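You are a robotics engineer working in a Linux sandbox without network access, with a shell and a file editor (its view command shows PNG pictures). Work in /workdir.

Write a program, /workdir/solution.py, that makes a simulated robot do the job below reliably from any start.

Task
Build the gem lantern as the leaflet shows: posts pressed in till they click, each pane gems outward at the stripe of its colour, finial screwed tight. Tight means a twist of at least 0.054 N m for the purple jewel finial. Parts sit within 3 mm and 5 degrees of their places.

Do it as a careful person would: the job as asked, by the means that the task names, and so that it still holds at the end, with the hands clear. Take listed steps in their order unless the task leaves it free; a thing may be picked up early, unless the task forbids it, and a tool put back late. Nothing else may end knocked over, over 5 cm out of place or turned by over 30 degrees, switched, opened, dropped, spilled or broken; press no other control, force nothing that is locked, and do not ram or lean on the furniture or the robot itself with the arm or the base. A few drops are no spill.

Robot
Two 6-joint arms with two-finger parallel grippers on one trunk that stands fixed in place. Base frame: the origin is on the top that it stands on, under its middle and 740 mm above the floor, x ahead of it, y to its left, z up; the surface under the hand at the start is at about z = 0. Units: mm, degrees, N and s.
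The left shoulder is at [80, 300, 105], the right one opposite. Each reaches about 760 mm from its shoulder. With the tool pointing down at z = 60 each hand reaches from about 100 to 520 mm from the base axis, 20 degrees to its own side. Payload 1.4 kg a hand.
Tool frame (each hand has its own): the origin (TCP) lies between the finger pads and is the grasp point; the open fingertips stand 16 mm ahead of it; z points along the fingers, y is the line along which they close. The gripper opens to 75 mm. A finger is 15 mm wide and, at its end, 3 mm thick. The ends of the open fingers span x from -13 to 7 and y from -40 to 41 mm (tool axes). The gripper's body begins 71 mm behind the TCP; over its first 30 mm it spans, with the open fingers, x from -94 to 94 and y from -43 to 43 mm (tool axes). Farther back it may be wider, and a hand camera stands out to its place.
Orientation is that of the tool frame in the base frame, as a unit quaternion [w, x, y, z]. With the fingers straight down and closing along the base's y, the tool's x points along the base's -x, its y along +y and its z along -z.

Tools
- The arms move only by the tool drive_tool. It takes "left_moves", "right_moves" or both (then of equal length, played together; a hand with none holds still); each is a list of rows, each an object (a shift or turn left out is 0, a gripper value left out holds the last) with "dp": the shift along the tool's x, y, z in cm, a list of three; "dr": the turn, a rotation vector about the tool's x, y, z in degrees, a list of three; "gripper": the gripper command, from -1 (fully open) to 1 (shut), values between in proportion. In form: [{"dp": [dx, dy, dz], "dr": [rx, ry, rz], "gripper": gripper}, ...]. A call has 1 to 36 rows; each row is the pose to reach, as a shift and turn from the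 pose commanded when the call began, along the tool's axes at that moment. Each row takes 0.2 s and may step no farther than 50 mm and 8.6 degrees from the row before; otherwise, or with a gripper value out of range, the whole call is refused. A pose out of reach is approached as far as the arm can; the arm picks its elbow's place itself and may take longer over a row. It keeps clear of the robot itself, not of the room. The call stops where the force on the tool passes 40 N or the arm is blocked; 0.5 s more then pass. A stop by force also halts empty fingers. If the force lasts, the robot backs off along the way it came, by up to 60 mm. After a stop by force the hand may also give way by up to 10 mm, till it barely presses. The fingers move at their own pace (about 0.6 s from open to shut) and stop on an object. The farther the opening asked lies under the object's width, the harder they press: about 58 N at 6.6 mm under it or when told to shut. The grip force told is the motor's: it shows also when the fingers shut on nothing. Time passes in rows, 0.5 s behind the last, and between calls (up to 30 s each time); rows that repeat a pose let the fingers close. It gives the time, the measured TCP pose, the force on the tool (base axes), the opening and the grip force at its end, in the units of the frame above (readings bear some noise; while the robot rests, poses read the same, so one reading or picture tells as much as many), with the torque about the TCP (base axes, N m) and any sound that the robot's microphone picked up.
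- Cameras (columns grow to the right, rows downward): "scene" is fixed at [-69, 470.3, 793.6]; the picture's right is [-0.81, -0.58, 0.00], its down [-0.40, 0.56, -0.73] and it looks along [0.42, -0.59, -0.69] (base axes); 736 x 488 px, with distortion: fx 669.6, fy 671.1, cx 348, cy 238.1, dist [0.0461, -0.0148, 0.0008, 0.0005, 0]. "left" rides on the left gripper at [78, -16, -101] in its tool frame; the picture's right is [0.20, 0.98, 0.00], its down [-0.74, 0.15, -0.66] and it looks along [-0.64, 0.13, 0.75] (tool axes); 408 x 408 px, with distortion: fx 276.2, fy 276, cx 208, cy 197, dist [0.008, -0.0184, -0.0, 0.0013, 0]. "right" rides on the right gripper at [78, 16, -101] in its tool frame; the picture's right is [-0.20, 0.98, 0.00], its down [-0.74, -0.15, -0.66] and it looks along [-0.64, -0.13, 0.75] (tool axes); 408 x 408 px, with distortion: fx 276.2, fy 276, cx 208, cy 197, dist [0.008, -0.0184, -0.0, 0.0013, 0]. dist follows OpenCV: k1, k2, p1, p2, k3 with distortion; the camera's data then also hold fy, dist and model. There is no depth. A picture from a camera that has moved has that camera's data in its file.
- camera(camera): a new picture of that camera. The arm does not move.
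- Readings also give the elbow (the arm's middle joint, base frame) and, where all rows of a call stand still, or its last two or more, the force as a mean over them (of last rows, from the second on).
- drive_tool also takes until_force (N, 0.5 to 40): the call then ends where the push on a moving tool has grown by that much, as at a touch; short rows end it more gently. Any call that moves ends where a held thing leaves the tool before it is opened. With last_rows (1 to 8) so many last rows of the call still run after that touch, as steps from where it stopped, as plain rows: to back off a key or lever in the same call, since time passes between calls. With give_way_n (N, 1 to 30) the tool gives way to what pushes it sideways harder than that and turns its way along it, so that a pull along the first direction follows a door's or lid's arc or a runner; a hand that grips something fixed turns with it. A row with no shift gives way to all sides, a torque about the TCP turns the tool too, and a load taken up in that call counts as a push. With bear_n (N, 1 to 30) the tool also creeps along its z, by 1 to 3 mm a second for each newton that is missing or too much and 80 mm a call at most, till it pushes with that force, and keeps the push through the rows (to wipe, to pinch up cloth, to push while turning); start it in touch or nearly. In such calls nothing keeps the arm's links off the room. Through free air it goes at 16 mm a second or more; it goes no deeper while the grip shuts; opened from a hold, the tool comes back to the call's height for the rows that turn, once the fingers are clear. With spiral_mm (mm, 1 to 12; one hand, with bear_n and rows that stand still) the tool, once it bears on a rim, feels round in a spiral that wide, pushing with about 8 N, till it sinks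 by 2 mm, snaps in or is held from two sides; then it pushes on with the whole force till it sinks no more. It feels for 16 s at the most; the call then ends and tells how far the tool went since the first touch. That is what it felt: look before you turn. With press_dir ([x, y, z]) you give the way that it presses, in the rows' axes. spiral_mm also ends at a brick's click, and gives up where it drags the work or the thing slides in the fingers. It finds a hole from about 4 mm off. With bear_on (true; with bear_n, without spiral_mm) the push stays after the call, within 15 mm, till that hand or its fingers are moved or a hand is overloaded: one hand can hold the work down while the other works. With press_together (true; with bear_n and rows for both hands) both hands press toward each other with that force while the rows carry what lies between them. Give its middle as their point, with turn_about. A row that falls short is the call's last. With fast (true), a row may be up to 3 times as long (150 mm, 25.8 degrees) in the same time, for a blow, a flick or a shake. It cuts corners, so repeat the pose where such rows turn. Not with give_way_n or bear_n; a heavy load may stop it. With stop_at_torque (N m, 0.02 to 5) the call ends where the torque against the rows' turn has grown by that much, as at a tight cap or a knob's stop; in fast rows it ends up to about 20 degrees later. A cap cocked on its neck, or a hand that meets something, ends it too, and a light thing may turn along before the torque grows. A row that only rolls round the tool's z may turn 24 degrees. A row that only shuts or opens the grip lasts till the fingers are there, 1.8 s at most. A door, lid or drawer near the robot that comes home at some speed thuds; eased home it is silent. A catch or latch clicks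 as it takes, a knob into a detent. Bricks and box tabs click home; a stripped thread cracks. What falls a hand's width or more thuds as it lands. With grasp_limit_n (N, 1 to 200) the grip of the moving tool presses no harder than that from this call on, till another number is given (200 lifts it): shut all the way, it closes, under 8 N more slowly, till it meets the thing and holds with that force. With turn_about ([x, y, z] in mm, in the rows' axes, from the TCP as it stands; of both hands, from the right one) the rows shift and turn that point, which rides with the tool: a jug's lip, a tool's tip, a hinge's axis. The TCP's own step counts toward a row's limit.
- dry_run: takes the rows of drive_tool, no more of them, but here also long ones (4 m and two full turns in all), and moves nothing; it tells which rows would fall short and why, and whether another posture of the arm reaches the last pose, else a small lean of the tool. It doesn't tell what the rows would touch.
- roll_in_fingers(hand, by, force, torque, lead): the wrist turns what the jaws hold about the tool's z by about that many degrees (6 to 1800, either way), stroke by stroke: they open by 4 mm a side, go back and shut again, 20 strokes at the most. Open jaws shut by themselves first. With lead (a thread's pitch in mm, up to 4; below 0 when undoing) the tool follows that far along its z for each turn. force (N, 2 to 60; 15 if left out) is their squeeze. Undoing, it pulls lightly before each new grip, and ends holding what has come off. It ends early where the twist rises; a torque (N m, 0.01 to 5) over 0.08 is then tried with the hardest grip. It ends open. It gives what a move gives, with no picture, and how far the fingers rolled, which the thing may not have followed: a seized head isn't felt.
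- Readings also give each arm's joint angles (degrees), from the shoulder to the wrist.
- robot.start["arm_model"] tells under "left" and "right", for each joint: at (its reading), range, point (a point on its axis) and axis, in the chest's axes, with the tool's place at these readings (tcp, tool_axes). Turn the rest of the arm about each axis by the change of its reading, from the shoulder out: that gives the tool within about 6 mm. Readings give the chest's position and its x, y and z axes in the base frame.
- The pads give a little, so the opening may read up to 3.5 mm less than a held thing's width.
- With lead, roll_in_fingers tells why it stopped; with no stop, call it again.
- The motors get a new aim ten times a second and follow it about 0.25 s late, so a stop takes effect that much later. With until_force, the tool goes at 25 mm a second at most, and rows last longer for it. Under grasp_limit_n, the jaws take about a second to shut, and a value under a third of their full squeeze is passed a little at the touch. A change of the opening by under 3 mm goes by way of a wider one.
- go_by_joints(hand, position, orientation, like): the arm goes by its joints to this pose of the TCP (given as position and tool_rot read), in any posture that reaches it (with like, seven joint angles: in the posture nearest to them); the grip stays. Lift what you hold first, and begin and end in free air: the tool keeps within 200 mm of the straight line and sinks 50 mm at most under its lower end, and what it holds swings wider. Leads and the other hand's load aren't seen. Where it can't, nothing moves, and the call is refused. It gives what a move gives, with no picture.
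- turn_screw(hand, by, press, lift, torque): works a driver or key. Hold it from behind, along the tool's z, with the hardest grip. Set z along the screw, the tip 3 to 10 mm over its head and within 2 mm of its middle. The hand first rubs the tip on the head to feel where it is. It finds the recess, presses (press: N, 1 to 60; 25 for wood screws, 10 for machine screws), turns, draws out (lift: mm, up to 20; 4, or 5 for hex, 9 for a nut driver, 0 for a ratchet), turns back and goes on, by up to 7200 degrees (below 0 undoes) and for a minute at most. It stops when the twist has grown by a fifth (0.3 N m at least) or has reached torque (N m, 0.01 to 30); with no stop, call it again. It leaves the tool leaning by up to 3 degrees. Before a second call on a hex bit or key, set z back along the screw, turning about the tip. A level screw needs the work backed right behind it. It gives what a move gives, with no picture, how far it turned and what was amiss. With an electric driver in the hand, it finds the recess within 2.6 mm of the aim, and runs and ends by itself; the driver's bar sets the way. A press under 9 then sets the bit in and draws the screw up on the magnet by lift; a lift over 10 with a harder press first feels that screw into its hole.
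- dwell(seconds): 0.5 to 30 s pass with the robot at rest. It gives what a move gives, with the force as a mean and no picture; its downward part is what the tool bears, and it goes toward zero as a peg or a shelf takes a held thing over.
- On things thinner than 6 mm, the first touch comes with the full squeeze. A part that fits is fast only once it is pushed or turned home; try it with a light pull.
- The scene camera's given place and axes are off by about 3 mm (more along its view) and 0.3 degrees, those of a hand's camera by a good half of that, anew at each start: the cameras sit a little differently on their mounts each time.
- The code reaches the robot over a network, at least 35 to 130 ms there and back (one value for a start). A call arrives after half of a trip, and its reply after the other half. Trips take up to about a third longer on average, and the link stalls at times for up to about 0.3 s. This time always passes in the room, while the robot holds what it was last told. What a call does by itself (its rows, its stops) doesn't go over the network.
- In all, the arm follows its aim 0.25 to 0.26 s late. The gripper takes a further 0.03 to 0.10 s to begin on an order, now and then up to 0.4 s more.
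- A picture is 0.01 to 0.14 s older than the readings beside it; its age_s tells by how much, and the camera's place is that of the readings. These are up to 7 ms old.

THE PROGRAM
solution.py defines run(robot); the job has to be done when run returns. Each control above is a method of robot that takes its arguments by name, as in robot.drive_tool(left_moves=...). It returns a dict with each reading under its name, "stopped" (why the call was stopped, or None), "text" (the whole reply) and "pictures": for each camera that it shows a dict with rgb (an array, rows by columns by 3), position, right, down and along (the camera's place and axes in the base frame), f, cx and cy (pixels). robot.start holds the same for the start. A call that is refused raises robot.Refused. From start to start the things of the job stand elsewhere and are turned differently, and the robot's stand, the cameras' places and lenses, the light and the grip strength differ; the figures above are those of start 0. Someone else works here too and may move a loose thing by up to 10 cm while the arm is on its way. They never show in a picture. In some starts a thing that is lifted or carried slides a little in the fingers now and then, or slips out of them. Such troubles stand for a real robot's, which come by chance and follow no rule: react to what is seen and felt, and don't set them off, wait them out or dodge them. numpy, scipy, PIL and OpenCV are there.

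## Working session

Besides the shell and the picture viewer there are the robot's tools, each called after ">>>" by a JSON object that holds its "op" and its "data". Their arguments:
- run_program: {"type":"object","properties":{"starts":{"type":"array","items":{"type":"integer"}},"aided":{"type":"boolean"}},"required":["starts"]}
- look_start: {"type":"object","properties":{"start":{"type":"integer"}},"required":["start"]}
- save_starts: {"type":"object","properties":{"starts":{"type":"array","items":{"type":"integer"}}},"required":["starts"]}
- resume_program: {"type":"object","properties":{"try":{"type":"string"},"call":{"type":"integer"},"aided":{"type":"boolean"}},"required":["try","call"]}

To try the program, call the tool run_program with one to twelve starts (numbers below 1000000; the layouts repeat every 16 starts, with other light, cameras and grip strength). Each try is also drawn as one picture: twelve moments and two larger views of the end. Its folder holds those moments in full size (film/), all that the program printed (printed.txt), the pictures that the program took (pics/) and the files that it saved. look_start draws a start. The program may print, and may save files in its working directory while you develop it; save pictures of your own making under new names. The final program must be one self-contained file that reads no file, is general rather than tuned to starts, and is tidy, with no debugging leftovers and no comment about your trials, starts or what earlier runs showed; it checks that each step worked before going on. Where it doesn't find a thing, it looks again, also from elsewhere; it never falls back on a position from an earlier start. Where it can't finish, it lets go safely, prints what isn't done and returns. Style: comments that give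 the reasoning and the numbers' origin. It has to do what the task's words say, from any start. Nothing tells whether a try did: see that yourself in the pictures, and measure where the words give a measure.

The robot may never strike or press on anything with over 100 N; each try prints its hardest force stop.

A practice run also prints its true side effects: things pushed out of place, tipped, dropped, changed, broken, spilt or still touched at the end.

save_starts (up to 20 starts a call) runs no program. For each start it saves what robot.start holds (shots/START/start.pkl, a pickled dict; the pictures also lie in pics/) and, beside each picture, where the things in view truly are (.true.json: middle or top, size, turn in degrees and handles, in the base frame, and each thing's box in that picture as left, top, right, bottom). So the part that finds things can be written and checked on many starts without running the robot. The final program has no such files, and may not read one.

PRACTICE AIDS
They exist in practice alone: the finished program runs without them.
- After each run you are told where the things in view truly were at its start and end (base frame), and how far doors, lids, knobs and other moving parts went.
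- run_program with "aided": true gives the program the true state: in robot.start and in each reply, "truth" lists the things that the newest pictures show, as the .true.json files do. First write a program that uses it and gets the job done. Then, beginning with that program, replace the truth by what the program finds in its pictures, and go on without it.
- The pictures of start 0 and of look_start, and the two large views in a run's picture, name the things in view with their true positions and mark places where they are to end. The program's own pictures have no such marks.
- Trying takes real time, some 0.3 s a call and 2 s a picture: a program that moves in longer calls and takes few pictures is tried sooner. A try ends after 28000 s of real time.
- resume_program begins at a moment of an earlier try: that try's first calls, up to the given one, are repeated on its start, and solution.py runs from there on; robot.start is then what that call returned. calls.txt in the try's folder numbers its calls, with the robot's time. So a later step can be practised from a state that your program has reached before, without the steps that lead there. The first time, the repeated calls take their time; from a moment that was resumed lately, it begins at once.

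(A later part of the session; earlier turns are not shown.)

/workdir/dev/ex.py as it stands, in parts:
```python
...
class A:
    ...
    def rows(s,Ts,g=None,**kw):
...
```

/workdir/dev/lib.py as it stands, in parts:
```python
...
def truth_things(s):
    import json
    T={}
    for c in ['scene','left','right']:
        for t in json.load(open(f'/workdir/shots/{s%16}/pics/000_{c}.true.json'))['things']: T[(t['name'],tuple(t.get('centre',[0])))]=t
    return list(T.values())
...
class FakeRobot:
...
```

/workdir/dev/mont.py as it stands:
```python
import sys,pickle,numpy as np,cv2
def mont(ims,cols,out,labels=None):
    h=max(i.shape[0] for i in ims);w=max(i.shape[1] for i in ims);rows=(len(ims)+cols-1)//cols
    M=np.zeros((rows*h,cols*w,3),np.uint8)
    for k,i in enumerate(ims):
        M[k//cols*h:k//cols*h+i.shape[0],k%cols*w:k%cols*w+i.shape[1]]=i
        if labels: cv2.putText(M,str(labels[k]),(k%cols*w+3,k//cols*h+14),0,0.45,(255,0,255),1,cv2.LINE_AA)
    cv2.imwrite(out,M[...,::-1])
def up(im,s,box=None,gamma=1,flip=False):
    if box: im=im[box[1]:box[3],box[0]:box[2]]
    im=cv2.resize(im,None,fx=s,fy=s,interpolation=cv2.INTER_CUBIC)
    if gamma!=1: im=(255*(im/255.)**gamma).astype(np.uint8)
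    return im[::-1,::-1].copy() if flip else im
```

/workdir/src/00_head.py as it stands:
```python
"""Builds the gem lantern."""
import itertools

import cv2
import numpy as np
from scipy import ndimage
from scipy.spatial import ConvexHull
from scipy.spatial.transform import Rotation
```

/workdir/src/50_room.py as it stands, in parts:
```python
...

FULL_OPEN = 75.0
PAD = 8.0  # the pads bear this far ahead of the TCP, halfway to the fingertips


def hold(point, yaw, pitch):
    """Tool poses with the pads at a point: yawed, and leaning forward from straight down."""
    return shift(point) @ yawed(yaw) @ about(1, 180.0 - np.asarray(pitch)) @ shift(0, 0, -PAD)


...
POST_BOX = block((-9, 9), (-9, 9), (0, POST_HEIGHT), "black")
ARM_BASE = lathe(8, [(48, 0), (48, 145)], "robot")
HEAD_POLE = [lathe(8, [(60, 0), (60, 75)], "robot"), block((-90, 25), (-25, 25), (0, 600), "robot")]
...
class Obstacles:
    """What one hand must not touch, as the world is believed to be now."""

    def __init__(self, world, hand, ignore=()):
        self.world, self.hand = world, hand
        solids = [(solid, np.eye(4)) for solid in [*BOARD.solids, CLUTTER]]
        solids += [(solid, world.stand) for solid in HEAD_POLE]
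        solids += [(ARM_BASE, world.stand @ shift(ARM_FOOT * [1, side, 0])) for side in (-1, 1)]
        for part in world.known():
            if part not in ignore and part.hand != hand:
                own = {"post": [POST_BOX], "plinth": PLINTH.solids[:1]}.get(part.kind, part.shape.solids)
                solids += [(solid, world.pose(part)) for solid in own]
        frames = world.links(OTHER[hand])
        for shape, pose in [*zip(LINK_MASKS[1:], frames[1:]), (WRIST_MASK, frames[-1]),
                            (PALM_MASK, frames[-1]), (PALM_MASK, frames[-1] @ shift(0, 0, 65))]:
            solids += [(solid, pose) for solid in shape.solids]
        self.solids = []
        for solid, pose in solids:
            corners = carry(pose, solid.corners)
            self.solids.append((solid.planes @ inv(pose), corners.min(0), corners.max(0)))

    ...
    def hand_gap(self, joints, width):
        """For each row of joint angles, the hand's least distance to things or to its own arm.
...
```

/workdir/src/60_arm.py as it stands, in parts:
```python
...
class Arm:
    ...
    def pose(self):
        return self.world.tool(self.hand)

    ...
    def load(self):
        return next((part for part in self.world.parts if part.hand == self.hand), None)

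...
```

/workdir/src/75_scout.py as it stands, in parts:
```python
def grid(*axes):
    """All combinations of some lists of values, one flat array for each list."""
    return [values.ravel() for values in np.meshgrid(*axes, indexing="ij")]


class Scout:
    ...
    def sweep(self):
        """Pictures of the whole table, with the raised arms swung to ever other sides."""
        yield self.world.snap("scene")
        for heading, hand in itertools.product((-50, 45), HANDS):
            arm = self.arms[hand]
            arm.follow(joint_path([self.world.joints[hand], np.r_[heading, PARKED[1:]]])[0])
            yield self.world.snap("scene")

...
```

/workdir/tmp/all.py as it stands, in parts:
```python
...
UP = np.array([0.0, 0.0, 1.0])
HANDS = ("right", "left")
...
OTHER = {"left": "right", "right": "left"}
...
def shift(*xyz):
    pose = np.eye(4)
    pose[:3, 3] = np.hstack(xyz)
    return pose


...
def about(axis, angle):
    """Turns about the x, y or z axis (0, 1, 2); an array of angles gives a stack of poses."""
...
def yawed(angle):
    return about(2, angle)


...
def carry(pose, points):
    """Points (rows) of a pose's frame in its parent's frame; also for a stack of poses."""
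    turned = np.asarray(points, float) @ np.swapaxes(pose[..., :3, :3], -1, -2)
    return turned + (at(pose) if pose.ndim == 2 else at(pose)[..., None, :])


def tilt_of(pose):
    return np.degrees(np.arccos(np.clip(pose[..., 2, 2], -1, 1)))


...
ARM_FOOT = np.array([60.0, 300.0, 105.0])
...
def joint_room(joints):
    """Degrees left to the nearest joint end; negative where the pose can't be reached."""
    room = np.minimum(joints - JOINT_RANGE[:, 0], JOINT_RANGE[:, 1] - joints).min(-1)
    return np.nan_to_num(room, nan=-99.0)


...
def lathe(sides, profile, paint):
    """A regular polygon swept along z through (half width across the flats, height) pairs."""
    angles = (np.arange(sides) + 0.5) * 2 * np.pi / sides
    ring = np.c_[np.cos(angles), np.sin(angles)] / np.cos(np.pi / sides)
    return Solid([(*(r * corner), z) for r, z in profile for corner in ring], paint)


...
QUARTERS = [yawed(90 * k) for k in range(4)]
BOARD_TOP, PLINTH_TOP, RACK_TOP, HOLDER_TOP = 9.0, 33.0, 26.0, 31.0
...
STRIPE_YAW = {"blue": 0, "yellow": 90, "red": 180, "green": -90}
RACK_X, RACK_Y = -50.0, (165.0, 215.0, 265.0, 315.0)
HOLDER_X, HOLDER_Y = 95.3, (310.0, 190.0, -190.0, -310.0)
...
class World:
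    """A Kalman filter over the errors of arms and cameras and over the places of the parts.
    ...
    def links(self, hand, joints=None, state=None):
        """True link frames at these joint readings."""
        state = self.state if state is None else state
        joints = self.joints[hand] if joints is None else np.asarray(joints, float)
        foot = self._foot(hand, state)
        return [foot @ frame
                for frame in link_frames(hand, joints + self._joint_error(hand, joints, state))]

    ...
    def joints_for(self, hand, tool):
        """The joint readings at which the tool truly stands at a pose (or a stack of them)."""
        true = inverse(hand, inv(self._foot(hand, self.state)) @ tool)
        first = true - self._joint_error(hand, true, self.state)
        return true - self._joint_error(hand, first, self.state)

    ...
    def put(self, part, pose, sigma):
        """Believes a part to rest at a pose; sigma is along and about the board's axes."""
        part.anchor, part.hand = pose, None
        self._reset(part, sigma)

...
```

```bash
cd /workdir; cut -c1-200 runs/007_start11/out.txt | head -90; cd dev; python show.py 007 s=1 c=4
```

```text
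1 R get_bearings>follow 15  t4 [ 241.1 -348.3  322.5] F [-0.   0.5  0. ] w 75.0 g0  
2 L get_bearings>follow 16  t7 [241.3 348.4 322.5] F [ 0.2 -0.8  0.1] w 74.8 g0  
3 PIC scene get_bearings>sweep
4 R get_bearings>sweep>follow 10  t12 [ 182.3 -444.4  324. ] F [ 0.3  0.5 -0. ] w 75.0 g0  
5 PIC scene get_bearings>sweep
       plinth 0.99 [-1.7  0.5 33. ] r[ 0.   0.  -0.1] sd[8.7 8.8 0.  0.  0.  0.6] dcam [ 0.6 -0.  -1.3]
       plinth 0.99 [-0.  0. 33.] r[ 0.  0. -0.] sd[0.3 0.3 0.  0.  0.  0.1] dcam [ 0.8 -0.6  0. ]
       board 0.92  dcam [ 0.7  2.9 -2.6]
6 R get_bearings>park>travel>follow 10  t16 [ 242.1 -349.8  323.1] F [-0.5 -0.7 -1.5] w 75.0 g0  
7 R get_bearings>view>travel>follow 12  t19 [ 213.8 -236.9  219.2] F [ 0.2 -0.1  1. ] w 75.0 g0  
8 PIC right get_bearings>look
       plinth 0.99 [ 0.1  0.  33. ] r[0. 0. 0.] sd[0.2 0.2 0.  0.  0.  0.1] dcam [ 8.8  5.3 -0.8]
       board 0.94  dcam [-0.5  1.6 -0.2]
9 R get_bearings>view>travel>follow 12  t22 [ 302.1 -229.1  177.5] F [-1.4 -0.2 -1.1] w 75.0 g0  
10 PIC right get_bearings>look
       plinth 0.99 [ 0.2 -0.1 33. ] r[ 0.  0. -0.] sd[0.2 0.2 0.  0.  0.  0.1] dcam [ 1.7 -2.1  1.9]
       board 0.95  dcam [0.7 1.  0.9]
11 R get_bearings>view>travel>follow 18  t26 [ 311.1 -204.3  159.9] F [1.1 0.2 0.4] w 75.0 g0  
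12 PIC right get_bearings>look
       plinth 1.00 [ 0.2 -0.1 33. ] r[ 0.  0. -0.] sd[0.1 0.1 0.  0.  0.  0.1] dcam [ 0.2 -0.8 -0.3]
       board 1.00  dcam [ 0.  -0.6  0.1]
13 R get_bearings>park>travel>follow 14  t30 [ 241.6 -347.8  323.1] F [-0.3  0.1  0.3] w 75.0 g0  
14 L get_bearings>view>travel>follow 22  t35 [268.8 -94.  218.5] F [-1.1  3.1 -2.6] w 74.8 g0  
15 PIC left get_bearings>look
       plinth 0.99 [ 0.2 -0.1 33. ] r[0. 0. 0.] sd[0.1 0.1 0.  0.  0.  0. ] dcam [10.  16.2 -3.3]
       board 0.89  dcam [ 0.1  0.2 -0.9]
16 L get_bearings>view>travel>follow 12  t38 [ 210.  -181.6  152.6] F [ 0.3 -1.3  1. ] w 74.8 g0  
17 PIC left get_bearings>look
       plinth 1.00 [ 0.2 -0.1 33. ] r[0. 0. 0.] sd[0.1 0.1 0.  0.  0.  0. ] dcam [-0.3 -0.  -4. ]
       board 0.88  dcam [ 0.1 -0.1 -0.5]
18 L get_bearings>view>travel>follow 17  t42 [ 315.  -147.3  153.7] F [-1.4  1.5 -0.3] w 74.8 g0  
19 PIC left get_bearings>look
       plinth 1.00 [ 0.3 -0.1 33. ] r[0. 0. 0.] sd[0.1 0.1 0.  0.  0.  0. ] dcam [-1.7 -0.6 -0.3]
       board 0.93  dcam [0.  0.1 0.1]
20 L get_bearings>park>travel>follow 25  t48 [241.9 348.8 322.4] F [0.  0.5 0.6] w 74.8 g0  
21 PIC scene sweep
       board 0.93  dcam [0.2 0.2 0.4]
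22 R sweep>follow 10  t50 [ 181.2 -445.   322.9] F [ 0.5 -0.3  0.4] w 75.0 g0  
23 PIC scene sweep
       plinth 0.98 [ 0.3 -0.1 33. ] r[0. 0. 0.] sd[0.1 0.1 0.  0.  0.  0. ] dcam [0.2 0.2 0.2]
       board 0.93  dcam [0.1 0.2 0.1]
24 L sweep>follow 11  t53 [181.1 444.6 323. ] F [-0.2  0.1  0.5] w 74.8 g0  
25 PIC scene sweep
       plinth 0.98 [ 0.3 -0.1 33. ] r[0. 0. 0.] sd[0.1 0.1 0.  0.  0.  0. ] dcam [0.2 0.  0.1]
       board 0.92  dcam [0.  0.1 0.1]
26 R sweep>follow 19  t58 [ 194.  -166.7  324. ] F [-0.3  0.1  0.1] w 75.0 g0  
27 PIC scene sweep
       plinth 1.00 [ 0.3 -0.1 33. ] r[0. 0. 0.] sd[0.1 0.1 0.  0.  0.  0. ] dcam [ 0.1 -0.3 -0.1]
       board 0.93  dcam [-0.3  0.  -0.2]
28 L sweep>follow 19  t62 [193.5 166.9 323.5] F [ 0.2  0.5 -0.1] w 74.8 g0  
29 PIC scene sweep
       plinth 1.00 [ 0.3 -0.1 33. ] r[0. 0. 0.] sd[0.1 0.1 0.  0.  0.  0. ] dcam [ 0.1 -0.2 -0.1]
       board 0.93  dcam [-0.2  0.  -0.1]
30 R park>travel>follow 14  t66 [ 242.4 -348.3  323.1] F [ 0.  -0.  -0.1] w 75.0 g0  
31 L park>travel>follow 14  t69 [241.5 348.3 322.7] F [-0.2 -0.5 -0.7] w 74.8 g0  
[{'name': 'battery candle', 'centre': [169.0, -528.0, 19.0], 'size': [38.0, 38.0, 57.0], 'yaw': 93.0, 'tilt': 90, 'foot_top_z': [-3.0, 41.0]}]
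[{'name': 'black lantern roof', 'centre': [499.0, -504.0, 38.0], 'size': [120.0, 120.0, 62.0], 'yaw': 162.0, 'tilt': 5, 'foot_top_z': [0.0, 76.0]}]
[{'name': 'purple jewel finial', 'centre': [293.0, -595.0, 25.0], 'size': [26.0, 26.0, 32.0], 'yaw': -132.0, 'tilt': 0, 'foot_top_z': [9.0, 41.0]}]
32 R view>travel>follow 21  t74 [ 155.6 -546.3  137.3] F [ 0.1 -0.2  0.2] w 75.0 g0  
33 PIC right look
       board 1.00  dcam [ 1.7 -2.3  0.7]
34 R view>travel>follow 18  t78 [ 156.5 -544.5  108.4] F [-0.7  0.2 -0.1] w 75.0 g0  
35 PIC right look
       board 0.92  dcam [-0.4 -0.4 -0.2]
36 R view>travel>follow 17  t82 [ 479.9 -473.8  150.5] F [-4.2  1.3 -2.1] w 75.0 g0  
37 PIC right look
       board 0.91  dcam [ 1.2 -0.1 -1.9]
38 R view>travel>follow 18  t86 [ 460.3 -524.7  123.2] F [ 1.5 -0.6  0.9] w 75.0 g0  
39 PIC right look
40 R view>travel>follow 24  t92 [ 285.2 -589.5  143.9] F [ 0.8 -0.8  0.8] w 75.0 g0  
41 PIC right look
       board 0.97  dcam [-0.2  0.1  0.1]
42 R view>travel>follow 18  t96 [ 282.  -609.6  116.2] F [-0.7  0.3 -0.2] w 75.0 g0  
43 PIC right look
       board 0.92  dcam [ 0.1 -0.3  0.2]
```

View /workdir/tmp/a.png

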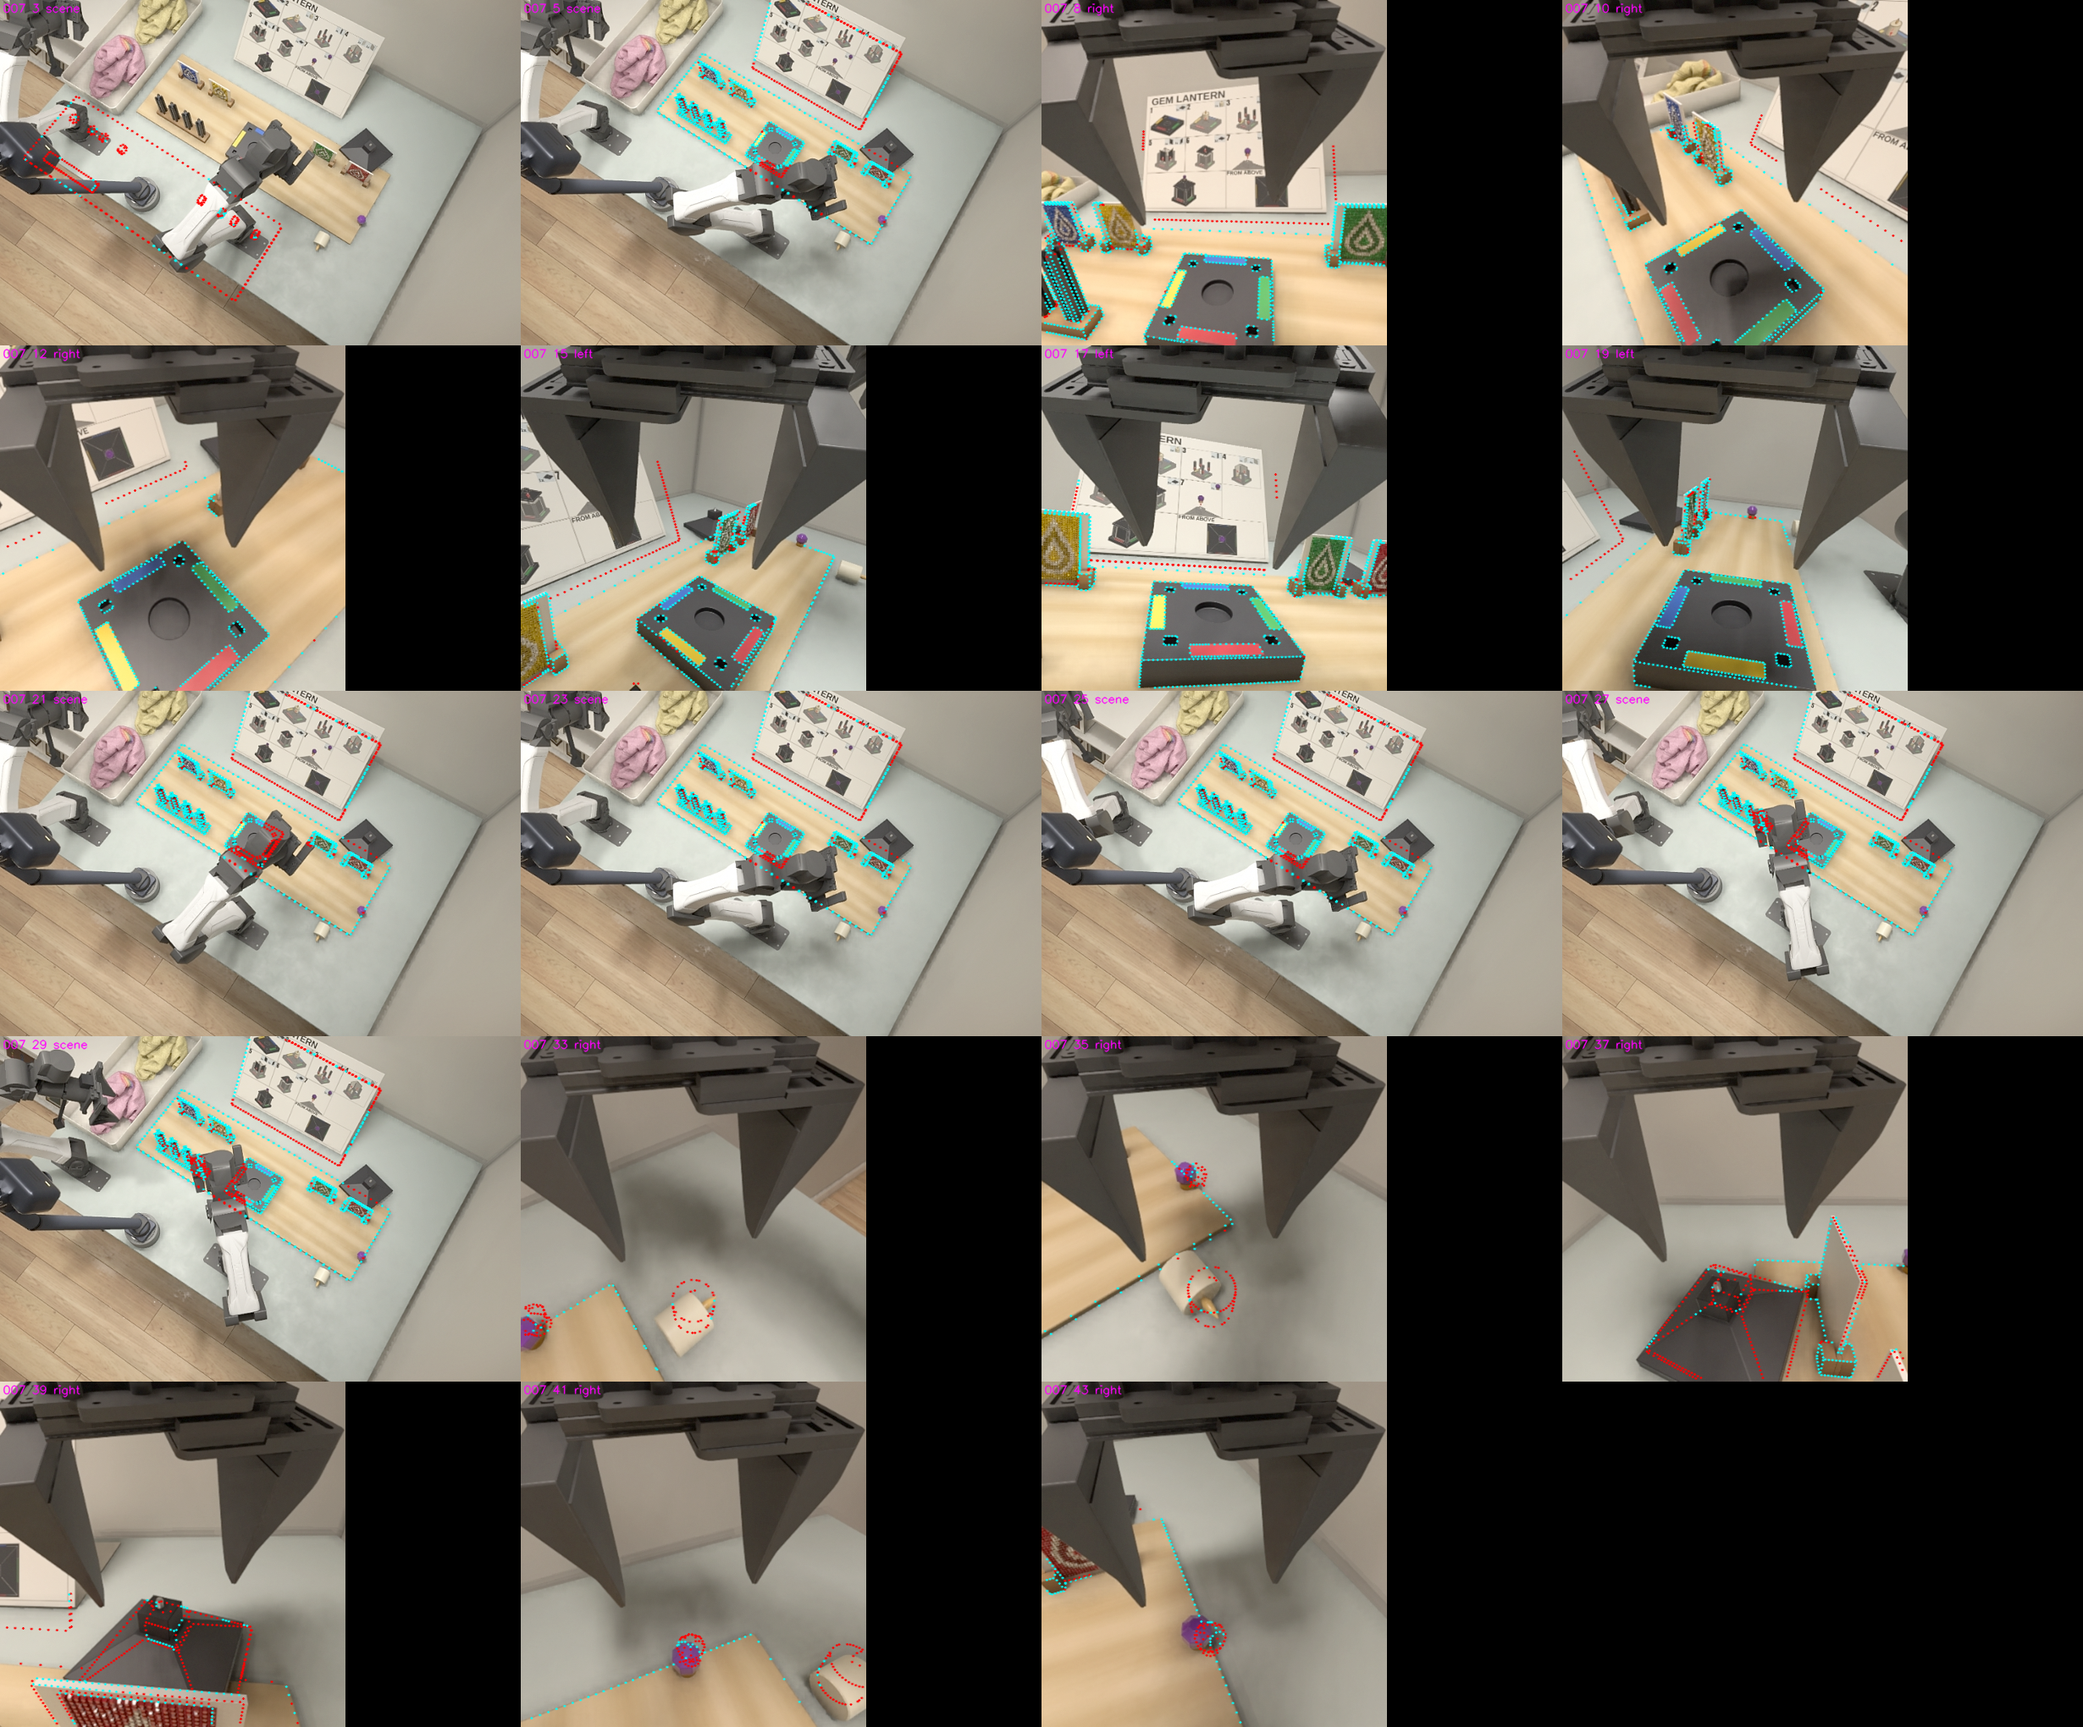

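```bash
cd /workdir; python - <<'E'
s=open('src/50_room.py').read()
s=s.replace('''        solids += [(ARM_BASE, world.stand @ shift(ARM_FOOT * [1, side, 0])) for side in (-1, 1)]''','''        solids += [(ARM_BASE, world.links(side)[0]) for side in HANDS]''')
s=s.replace('lathe(8, [(48, 0), (48, 145)], "robot")','lathe(8, [(48, -105), (48, 40)], "robot")')
open('src/50_room.py','w').write(s)
s=open('src/00_head.py').read()
s=s.replace('import itertools\n','import collections\nimport heapq\nimport itertools\n')
open('src/00_head.py','w').write(s)
E
cat > src/80_plan.py <<'E'
# ---------------------------------------------------------------- choosing hands and grasps

# Where the pads go on a part, which yaws suit its faces, its width there, the opening to come and
# go with, the squeeze in N, and how far it has to rise to be free of where it rests.
Grip = collections.namedtuple("Grip", "height yaws width opening squeeze lift")
GRIPS = {"candle": Grip(23, np.arange(0, 360, 15), 38, 54, 25, 30),
         "post": Grip(85, np.arange(0, 360, 90), 18, 34, 200, 30),
         "pane": Grip(87, np.array([-90, 90]), 3.5, 18, 200, 36),
         "roof": Grip(47, np.arange(0, 360, 90), 26, 44, 200, 30),
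         "finial": Grip(21, np.arange(0, 360, 45), 24, 42, 20, 25)}
PITCHES = np.arange(-60, 61, 5)
Move = collections.namedtuple("Move", "cost part hand grasp goal")


def grasp_costs(world, part, pose, lift, ignore=()):
    """How awkward each hand, yaw and pitch is for a part at a pose; infinite where impossible."""
    grip = GRIPS[part.kind]
    yaws, pitches = grid(grip.yaws, PITCHES)
    tools = pose @ hold([0, 0, grip.height], yaws, pitches)
    costs = np.full((len(HANDS), len(tools)), np.inf)
    for cost, hand in zip(costs, HANDS):
        joints = np.array([world.joints_for(hand, shift(UP * z) @ tools) for z in (0, lift)])
        room = joint_room(joints).min(0)
        usable = np.flatnonzero((room > 1.5) & (np.abs(tools[:, 2, 1]) < 0.4) & (tools[:, 2, 2] < -0.3))
        if len(usable):
            obstacles = Obstacles(world, hand, (part, *ignore), parked=True)
            gap = np.min([obstacles.hand_gap(rows[usable], grip.opening) for rows in joints], 0)
            lean = 180 - tilt_of(tools[usable])
            stretch = np.maximum(60 - joints[0, usable, 2], 0) / 60
            cost[usable] = np.where(gap > 1.5, (lean / 45)**2 + 2 / room[usable] + stretch
                                    + 2 / np.maximum(gap, 1.5) + 3 * np.abs(tools[usable, 2, 1]), np.inf)
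    return costs.reshape(len(HANDS), len(grip.yaws), len(PITCHES))


def best_move(part, here, there, goal, any_yaw=True):
    """The best one grasp for both ends of a move, given the costs at each of them."""
    grip = GRIPS[part.kind]
    total = here[:, :, None] + there[:, None]
    if not any_yaw:
        total[:, ~np.eye(len(grip.yaws), dtype=bool)] = np.inf
    hand, first, second, pitch = np.unravel_index(total.argmin(), total.shape)
    return Move(total.min(), part, HANDS[hand], hold([0, 0, grip.height], grip.yaws[first], PITCHES[pitch]),
                goal @ yawed(grip.yaws[second] - grip.yaws[first]))


E
python - <<'E'
s=open('/workdir/src/50_room.py').read()
s=s.replace('def __init__(self, world, hand, ignore=()):','def __init__(self, world, hand, ignore=(), parked=False):')
s=s.replace('frames = world.links(OTHER[hand])','frames = world.links(OTHER[hand], PARKED if parked else None)')
s=s.replace('''FULL_OPEN = 75.0
''','''FULL_OPEN = 75.0
PARKED = np.array([-30.0, -40, 95, 70, 90, 0])  # hand high and drawn back, out of the way
''')
open('/workdir/src/50_room.py','w').write(s)
s=open('/workdir/src/60_arm.py').read()
s=''.join(l for l in s.splitlines(True) if not l.startswith('PARKED'))
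open('/workdir/src/60_arm.py','w').write(s)
s=open('/workdir/src/75_scout.py').read()
s=s.replace('(-50, 45)','(-60, 40)')
open('/workdir/src/75_scout.py','w').write(s)
E
cd dev; cat >> lib.py <<'E'
def ideal_world(s):
    w=World(FakeRobot(pickle.load(open(f'/workdir/shots/{s}/start.pkl','rb'))));T=truth_things(s)
    O=[t for t in T if 'plinth' in t['name']][0]['centre'];w.stand=shift(-O[0],-O[1],0)
    w.put(w.plinth,shift(0,0,33),[.1]*6)
    for p,y in zip(w.posts,RACK_Y): w.put(p,shift(RACK_X,y,RACK_TOP),[.1]*6)
    for c,y in zip(("blue", "yellow", "green", "red"), HOLDER_Y): w.put(w.panes[c],shift(HOLDER_X, y, BOARD_TOP) @ yawed(180)@about(1,2.),[.1]*6)
    t=[t for t in T if 'gem lantern leaflet' in t['name']][0];w.put(w.leaflet,w.stand@shift(t['centre'][:2],0)@yawed(t['yaw']+90)@shift(-96,0,0),[.1]*6)
    return w
E
cat > t8.py <<'E'
from lib import *
import time
def rng(c):
    out=[]
    for h in range(2):
        for y in range(c.shape[1]):
            ok=np.isfinite(c[h,y])
            if ok.any(): out.append('%s%d:%d..%d(%.1f)'%(HANDS[h][0],y,PITCHES[ok].min(),PITCHES[ok].max(),c[h,y].min()))
    return ' '.join(out)
for s in (0,3,13,5,4,6):
    w=ideal_world(s);print('layout',s);t=time.time()
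    for k,(post,q) in enumerate(zip(w.posts,(0,3,1,2))):
        g=QUARTERS[q]@shift(45,45,33);m=best_move(post,grasp_costs(w,post,w.pose(post),30),grasp_costs(w,post,g,30),g);print('  post',m.hand,'%.1f'%m.cost,round(180-tilt_of(m.grasp)),end='');w.put(post,g,[.1]*6)
    print()
    for c in ('yellow','blue','red','green'):
        p=w.panes[c];g=yawed(STRIPE_YAW[c])@shift(45,0,33)
        print('  ',c,rng(grasp_costs(w,p,w.pose(p),36)),'|',rng(grasp_costs(w,p,g,108)))
    print(time.time()-t)
E
python t8.py
```

```text
layout 0
  post right 0.6 10  post right 0.6 15  post right 0.7 15  post right 0.7 20
   yellow r0:15..25(0.5) l1:20..40(0.6) | r0:20..55(0.7)
   blue r0:30..40(1.0) l0:-30..5(0.5) l1:5..35(0.4) | l0:55..55(2.1)
   red r0:-30..-5(0.6) r1:5..40(0.4) | l1:45..55(1.3)
   green r0:-30..15(0.4) r1:-10..60(0.4) | r1:20..55(0.6)
0.169297456741333Traceback (most recent call last):
  File "/workdir/dev/t8.py", line 11, in <module>
    w=ideal_world(s);print('layout',s);t=time.time()
  File "/workdir/dev/lib.py", line 85, in ideal_world
    t=[t for t in T if 'gem lantern leaflet' in t['name']][0];w.put(w.leaflet,w.stand@shift(t['centre'][:2],0)@yawed(t['yaw']+90)@shift(-96,0,0),[.1]*6)
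      ~~~~~~~~~~~~~~~~~~~~~~~~~~~~~~~~~~~~~~~~~~~~~~~~~~~~^^^
IndexError: list index out of range
```

```bash
cd /workdir/dev; sed -i "s/if 'gem lantern leaflet' in t\['name'\]/if 'leaflet' in t['name'] and 'lantern' in t['name'].lower() or t.get('size',[0])[0]==420/" lib.py; python - <<'E'
from lib import *
for s in range(16): print(s,sorted(set(t['name'] for t in truth_things(s))-set(t['name'] for t in truth_things(0))))
E
python t8.py
```

```text
0 []
1 ['purple jewel finial']
2 ['purple jewel finial']
3 ['purple jewel finial']
4 ['purple jewel finial']
5 ['purple jewel finial']
6 ['purple jewel finial']
7 ['purple jewel finial']
8 ['purple jewel finial']
9 []
10 ['purple jewel finial']
11 ['purple jewel finial']
12 ['purple jewel finial']
13 []
14 ['purple jewel finial']
15 ['purple jewel finial']
layout 0
  post right 0.6 10  post right 0.6 15  post right 0.7 15  post right 0.7 20
   yellow r0:15..25(0.5) l1:20..40(0.6) | r0:20..55(0.7)
   blue r0:30..40(1.0) l0:-30..5(0.5) l1:5..35(0.4) | l0:55..55(2.1)
   red r0:-30..-5(0.6) r1:5..40(0.4) | l1:45..55(1.3)
   green r0:-30..15(0.4) r1:-10..60(0.4) | r1:20..55(0.6)
0.18871164321899414Traceback (most recent call last):
  File "/workdir/dev/t8.py", line 11, in <module>
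    w=ideal_world(s);print('layout',s);t=time.time()
  File "/workdir/dev/lib.py", line 85, in ideal_world
    t=[t for t in T if 'leaflet' in t['name'] and 'lantern' in t['name'].lower() or t.get('size',[0])[0]==420][0];w.put(w.leaflet,w.stand@shift(t['centre'][:2],0)@yawed(t['yaw']+90)@shift(-96,0,0),[.1]*6)
      ~~~~~~~~~~~~~~~~~~~~~~~~~~~~~~~~~~~~~~~~~~~~~~~~~~~~~~~~~~~~~~~~~~~~~~~~~~~~~~~~~~~~~~~~~~~~~~~~~~~~~~~~^^^
IndexError: list index out of range
```

```bash
cd /workdir; python - <<'E'
s=open('src/80_plan.py').read()
a=s.index('def grasp_costs');b=s.index('def best_move')
s=s[:a]+'''def lifted(pose, height, lean=0.0):
    """A part's pose some way above its rest.

    An upright hand can't reach as high as a pane has to go. The funnels let the pane lean as it
    enters; it is upright by the time a third of it is in the grooves.
    """
    return shift(UP * height) @ pose @ about(1, lean * np.clip((height - 60) / 40, 0, 1))


def best_lean(world, hand, pose, lift, grasps):
    """For each grasp, the lean that serves best on the way up, and the joints' room with it."""
    leans = np.array([0, -4, 4, -8, 8, -12, 12, -15, 15] if lift > 60 else [0])
    heights = (0, 60, 100, lift) if lift > 60 else (0, lift)
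    room = np.array([np.min([joint_room(world.joints_for(hand, lifted(pose, height, lean) @ grasps))
                             for height in heights], 0) for lean in leans])
    best = (np.minimum(room, 5).T - np.abs(leans) / 10).argmax(-1)
    return leans[best], np.choose(best, room)


def grasp_costs(world, part, pose, lift, ignore=()):
    """How awkward each hand, yaw and pitch is for a part at a pose; infinite where impossible."""
    grip = GRIPS[part.kind]
    grasps = hold([0, 0, grip.height], *grid(grip.yaws, PITCHES))
    tools = pose @ grasps
    costs = np.full((len(HANDS), len(tools)), np.inf)
    for cost, hand in zip(costs, HANDS):
        lean, room = best_lean(world, hand, pose, lift, grasps)
        usable = np.flatnonzero((room > 1) & (np.abs(tools[:, 2, 1]) < 0.4) & (tools[:, 2, 2] < -0.3))
        if len(usable):
            obstacles = Obstacles(world, hand, (part, *ignore), parked=True)
            joints = [world.joints_for(hand, shift(UP * z) @ tools[usable]) for z in (0, grip.lift)]
            gap = np.min([obstacles.hand_gap(rows, grip.opening) for rows in joints], 0)
            awkward = (((180 - tilt_of(tools[usable])) / 45)**2 + 3 * np.abs(tools[usable, 2, 1])
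                       + (lean[usable] / 20)**2 + np.maximum(60 - joints[0][:, 2], 0) / 60
                       + 2 / room[usable] + 2 / np.maximum(gap, 1))
            cost[usable] = np.where(gap > 1.5, awkward, np.inf)
    return costs.reshape(len(HANDS), len(grip.yaws), len(PITCHES))


'''+s[b:]
open('src/80_plan.py','w').write(s)
s=open('dev/lib.py').read()
a=s.index("    t=[t for t in T if 'leaflet'")
s=s[:a]+'''    t=[t for t in T if 'gem lantern leaflet' in t['name']]
    w.put(w.leaflet,w.stand@shift(t[0]['centre'][:2],0)@yawed(t[0]['yaw']+90)@shift(-96,0,0) if t else shift(215,20,0),[.1]*6)
    return w
'''
open('dev/lib.py','w').write(s)
E
cd dev; python t8.py
```

```text
layout 0
  post right 0.6 10  post right 0.6 15  post right 0.7 15  post right 0.7 20
   yellow r0:15..25(0.5) l1:20..40(0.6) | r0:10..55(0.7) l0:55..55(2.6)
   blue r0:30..40(1.0) l0:-30..5(0.5) l1:0..35(0.4) | r1:20..50(1.5) l0:50..55(1.8)
   red r0:-30..0(0.6) r1:5..40(0.4) | r0:10..45(1.3) l1:40..55(1.3)
   green r0:-30..15(0.4) r1:-15..60(0.4) | r1:15..55(0.6)
0.23274898529052734
layout 3
  post right 0.7 15  post right 0.8 20  post left 0.7 15  post left 1.1 25
   yellow l0:-30..0(0.6) l1:5..40(0.4) | r0:10..55(0.7) l0:30..55(1.1)
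   blue l0:-30..15(0.4) l1:-15..35(0.4) | r0:-10..-10(2.0) r1:15..55(0.9) l0:35..55(1.1)
   red r0:-30..15(0.4) r1:-10..40(0.4) | r0:10..55(0.8) l1:25..55(0.8)
   green r0:-30..35(0.4) r1:-30..35(0.4) | r1:10..55(0.7) l1:55..55(2.3)
0.24733376502990723
layout 13
  post left 0.8 20  post right 1.2 30  post left 0.7 15  post left 0.8 20
   yellow l0:-30..10(0.4) l1:0..40(0.4) | r0:20..55(0.8) l0:20..55(0.9)
   blue l0:-30..25(0.4) l1:-25..35(0.4) | r1:20..55(0.8) l0:25..55(1.0)
   red r0:-30..20(0.4) r1:-20..40(0.4) | r0:10..55(0.7) l1:20..55(0.8)
   green r0:-25..40(0.4) r1:-30..20(0.4) | r1:10..55(0.7) l1:40..55(1.4)
0.2679905891418457
layout 5
  post left 0.7 10  post left 0.9 20  post left 0.6 10  post left 0.6 10
   yellow l0:-30..20(0.4) l1:-20..40(0.4) | r0:35..55(1.3) l0:10..55(0.7)
   blue l0:-25..40(0.4) l1:-30..20(0.4) | r1:25..55(0.9) l0:20..55(0.8)
   red r0:-30..45(0.4) r1:-55..25(0.4) | r0:15..55(0.7) l1:10..55(0.7)
   green r0:-5..40(0.4) r1:-30..10(0.4) | r1:20..55(0.8) l1:20..55(0.8)
0.2352001667022705
layout 4
  post left 0.6 10  post left 0.7 15  post left 0.6 10  post left 0.5 10
   yellow l0:-30..30(0.4) l1:-30..40(0.4) | r0:50..55(1.9) l0:10..55(0.7)
   blue l0:-10..40(0.4) l1:-30..15(0.4) | r1:30..55(1.1) l0:15..55(0.8) l1:-10..-10(2.3)
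   red r0:-15..60(0.4) r1:-60..15(0.4) | r0:20..55(0.9) l1:10..55(0.7)
   green r0:5..40(0.4) r1:-30..0(0.5) | r1:25..55(1.0) l1:15..55(0.8)
0.22446131706237793
layout 6
  post left 0.6 10  post left 0.7 10  post left 0.7 10  post left 0.5 10
   yellow l0:-30..50(0.3) l1:-30..30(0.3) | l0:15..55(0.8)
   blue l0:-10..40(0.3) l1:-30..10(0.4) | r1:35..55(1.1) l0:10..55(0.9) l1:-10..-10(1.6)
   red r0:-10..60(0.3) r1:-60..15(0.3) l1:35..40(1.1) | r0:25..55(0.9) l1:10..55(0.9)
   green r0:5..40(0.4) l1:15..25(0.5) | r1:40..55(1.5) l1:10..55(0.8)
0.24167442321777344
```

```bash
cd /workdir; python - <<'E'
s=open('src/80_plan.py').read()
a=s.index('# Where the pads go');b=s.index('def lifted')
s=s[:a]+'''class Grip:
    """How a kind of part is held.

    `points` are places for the pads (forward, up), `yaws` suit its faces, `opening` is what the
    fingers come and go with, `squeeze` is in N, and `lift` frees it from where it is kept.
    """

    def __init__(self, points, yaws, width, opening, squeeze, lift):
        self.yaws, self.width, self.opening = yaws, width, opening
        self.squeeze, self.lift = squeeze, lift
        variants = np.vstack([hold([ahead, 0, up], 0, np.arange(-60, 61, 5)) for ahead, up in points])
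        self.grasps = yawed(yaws)[:, None] @ variants


GRIPS = {"candle": Grip([(0, 23)], np.arange(0, 360, 15), 38, 54, 25, 30),
         "post": Grip([(0, 85)], np.arange(0, 360, 90), 18, 34, 200, 30),
         "pane": Grip([(0, 64), (-14, 66), (-22, 72), (12, 72), (0, 84)], np.array([-90, 90]),
                      3.5, 16, 200, 34),
         "roof": Grip([(0, 47)], np.arange(0, 360, 90), 26, 44, 200, 30),
         "finial": Grip([(0, 21)], np.arange(0, 360, 45), 24, 42, 20, 25)}
Move = collections.namedtuple("Move", "cost part hand grasp goal")


'''+s[b:]
s=s.replace("grasps = hold([0, 0, grip.height], *grid(grip.yaws, PITCHES))","grasps = grip.grasps.reshape(-1, 4, 4)")
s=s.replace("len(grip.yaws), len(PITCHES))","len(grip.yaws), -1)")
s=s.replace("hand, first, second, pitch =","hand, first, second, variant =").replace("hold([0, 0, grip.height], grip.yaws[first], PITCHES[pitch])","grip.grasps[first, variant]")
open('src/80_plan.py','w').write(s)
E
cd dev; cat > t8.py <<'E'
from lib import *
import time
P=np.arange(-60,61,5)
def rng(c):
    out=[];c=c.reshape(2,c.shape[1],-1,25).min(2)
    for h in range(2):
        for y in range(c.shape[1]):
            ok=np.isfinite(c[h,y])
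            if ok.any(): out.append('%s%d:%d..%d(%.1f)'%(HANDS[h][0],y,P[ok].min(),P[ok].max(),c[h,y].min()))
    return ' '.join(out)
for s in (0,3,13,5,4,6):
    w=ideal_world(s);print('layout',s);t=time.time()
    for k,(post,q) in enumerate(zip(w.posts,(0,3,1,2))): w.put(post,QUARTERS[q]@shift(45,45,33),[.1]*6)
    for c in ('yellow','blue','red','green'):
        p=w.panes[c];g=yawed(STRIPE_YAW[c])@shift(45,0,33);a=grasp_costs(w,p,w.pose(p),34);b=grasp_costs(w,p,g,108);m=best_move(p,a,b,g,False)
        print('  ',c,rng(a),'|',rng(b),'| direct',m.hand,'%.1f'%m.cost,carry(m.grasp,[0,0,8]),round(180-tilt_of(m.grasp)))
E
python t8.py
```

```text
layout 0
   yellow r0:5..25(0.5) l1:10..35(0.5) | r0:5..50(0.6) | direct right 1.2 [ 0.  0. 84.] 20
   blue r0:25..35(0.8) l0:-35..5(0.4) l1:-5..35(0.3) | r0:-10..0(1.3) r1:0..50(0.9) l0:50..50(1.9) | direct right inf [ 0.  0. 64.] 60
   red r0:-30..0(0.6) r1:-5..35(0.4) | r0:0..50(1.0) r1:-10..0(1.6) l1:35..50(1.3) | direct right 2.5 [ -0. -14.  66.] 0
   green r0:-45..25(0.3) r1:-25..60(0.3) | r1:10..50(0.6) | direct right 1.1 [ 0.  0. 64.] 20
layout 3
   yellow r0:20..25(1.2) l0:-30..0(0.6) l1:-5..35(0.4) | r0:5..50(0.7) l0:20..50(1.0) | direct right 3.0 [ 0.  0. 84.] 25
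   blue l0:-35..25(0.3) l1:-25..35(0.3) | r1:5..50(0.8) l0:30..50(1.1) | direct right inf [ 0.  0. 64.] 60
   red r0:-30..20(0.3) r1:-20..35(0.3) | r0:0..50(0.7) l1:20..50(0.8) | direct right 1.4 [-0. 14. 66.] 10
   green r0:-45..35(0.3) r1:-30..45(0.3) | r1:5..50(0.6) l1:50..50(2.0) | direct right 1.2 [ 0.  0. 64.] 20
layout 13
   yellow l0:-30..15(0.4) l1:-10..35(0.3) | r0:10..50(0.8) l0:15..50(0.8) | direct left 4.1 [  0. -12.  72.] 15
   blue l0:-35..30(0.3) l1:-30..35(0.3) | r1:10..50(0.8) l0:20..50(0.9) | direct left 1.8 [ 0.  0. 64.] 25
   red r0:-30..30(0.3) r1:-35..35(0.3) | r0:5..50(0.7) l1:10..50(0.7) | direct right 1.3 [-0. 14. 66.] 10
   green r0:-35..35(0.3) r1:-30..30(0.3) | r1:5..50(0.7) l1:30..50(1.3) | direct right 1.3 [ 0.  0. 64.] 20
layout 5
   yellow l0:-30..30(0.3) l1:-35..35(0.3) | r0:30..50(1.2) l0:5..50(0.7) | direct left 1.3 [-0. 14. 66.] 10
   blue l0:-35..35(0.3) l1:-30..30(0.3) | r1:20..50(0.9) l0:10..50(0.8) | direct left 1.3 [ 0.  0. 64.] 20
   red r0:-30..55(0.3) r1:-60..30(0.3) | r0:10..50(0.7) l1:5..50(0.7) | direct right 1.3 [ 0.  0. 64.] 20
   green r0:-15..35(0.3) r1:-30..15(0.4) | r1:10..50(0.8) l1:10..50(0.8) | direct right 2.4 [ 0.  0. 64.] 15
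layout 4
   yellow l0:-30..40(0.3) l1:-45..35(0.3) | r0:45..50(1.9) l0:5..50(0.7) | direct left 1.2 [ 0.  0. 64.] 20
   blue l0:-25..35(0.3) l1:-30..25(0.3) | r1:30..50(1.1) l0:10..50(0.8) | direct left 1.4 [ 0.  0. 64.] 15
   red r0:-25..60(0.3) r1:-60..25(0.3) | r0:15..50(0.8) l1:0..50(0.7) | direct right 1.4 [ 0.  0. 64.] 25
   green r0:-5..35(0.4) r1:-30..5(0.5) | r1:20..50(0.9) l1:5..50(0.7) | direct right inf [ 0.  0. 64.] 60
layout 6
   yellow l0:-30..55(0.3) l1:-45..30(0.3) | l0:10..50(0.7) | direct left 1.2 [ 0.  0. 64.] 20
   blue l0:-20..35(0.3) l1:-30..10(0.4) | r1:30..50(1.1) l0:0..50(0.8) l1:-10..-5(1.7) | direct left 1.3 [-0. 14. 66.] 10
   red r0:-25..60(0.3) r1:-60..15(0.3) l1:30..35(0.9) | r0:20..50(0.9) l1:5..50(0.8) | direct right 1.6 [ 0.  0. 64.] 25
   green r0:-5..35(0.3) r1:-25..-25(2.0) l1:10..25(0.5) | r1:30..50(1.3) l1:0..50(0.7) | direct left 1.3 [ 0.  0. 84.] 20
```

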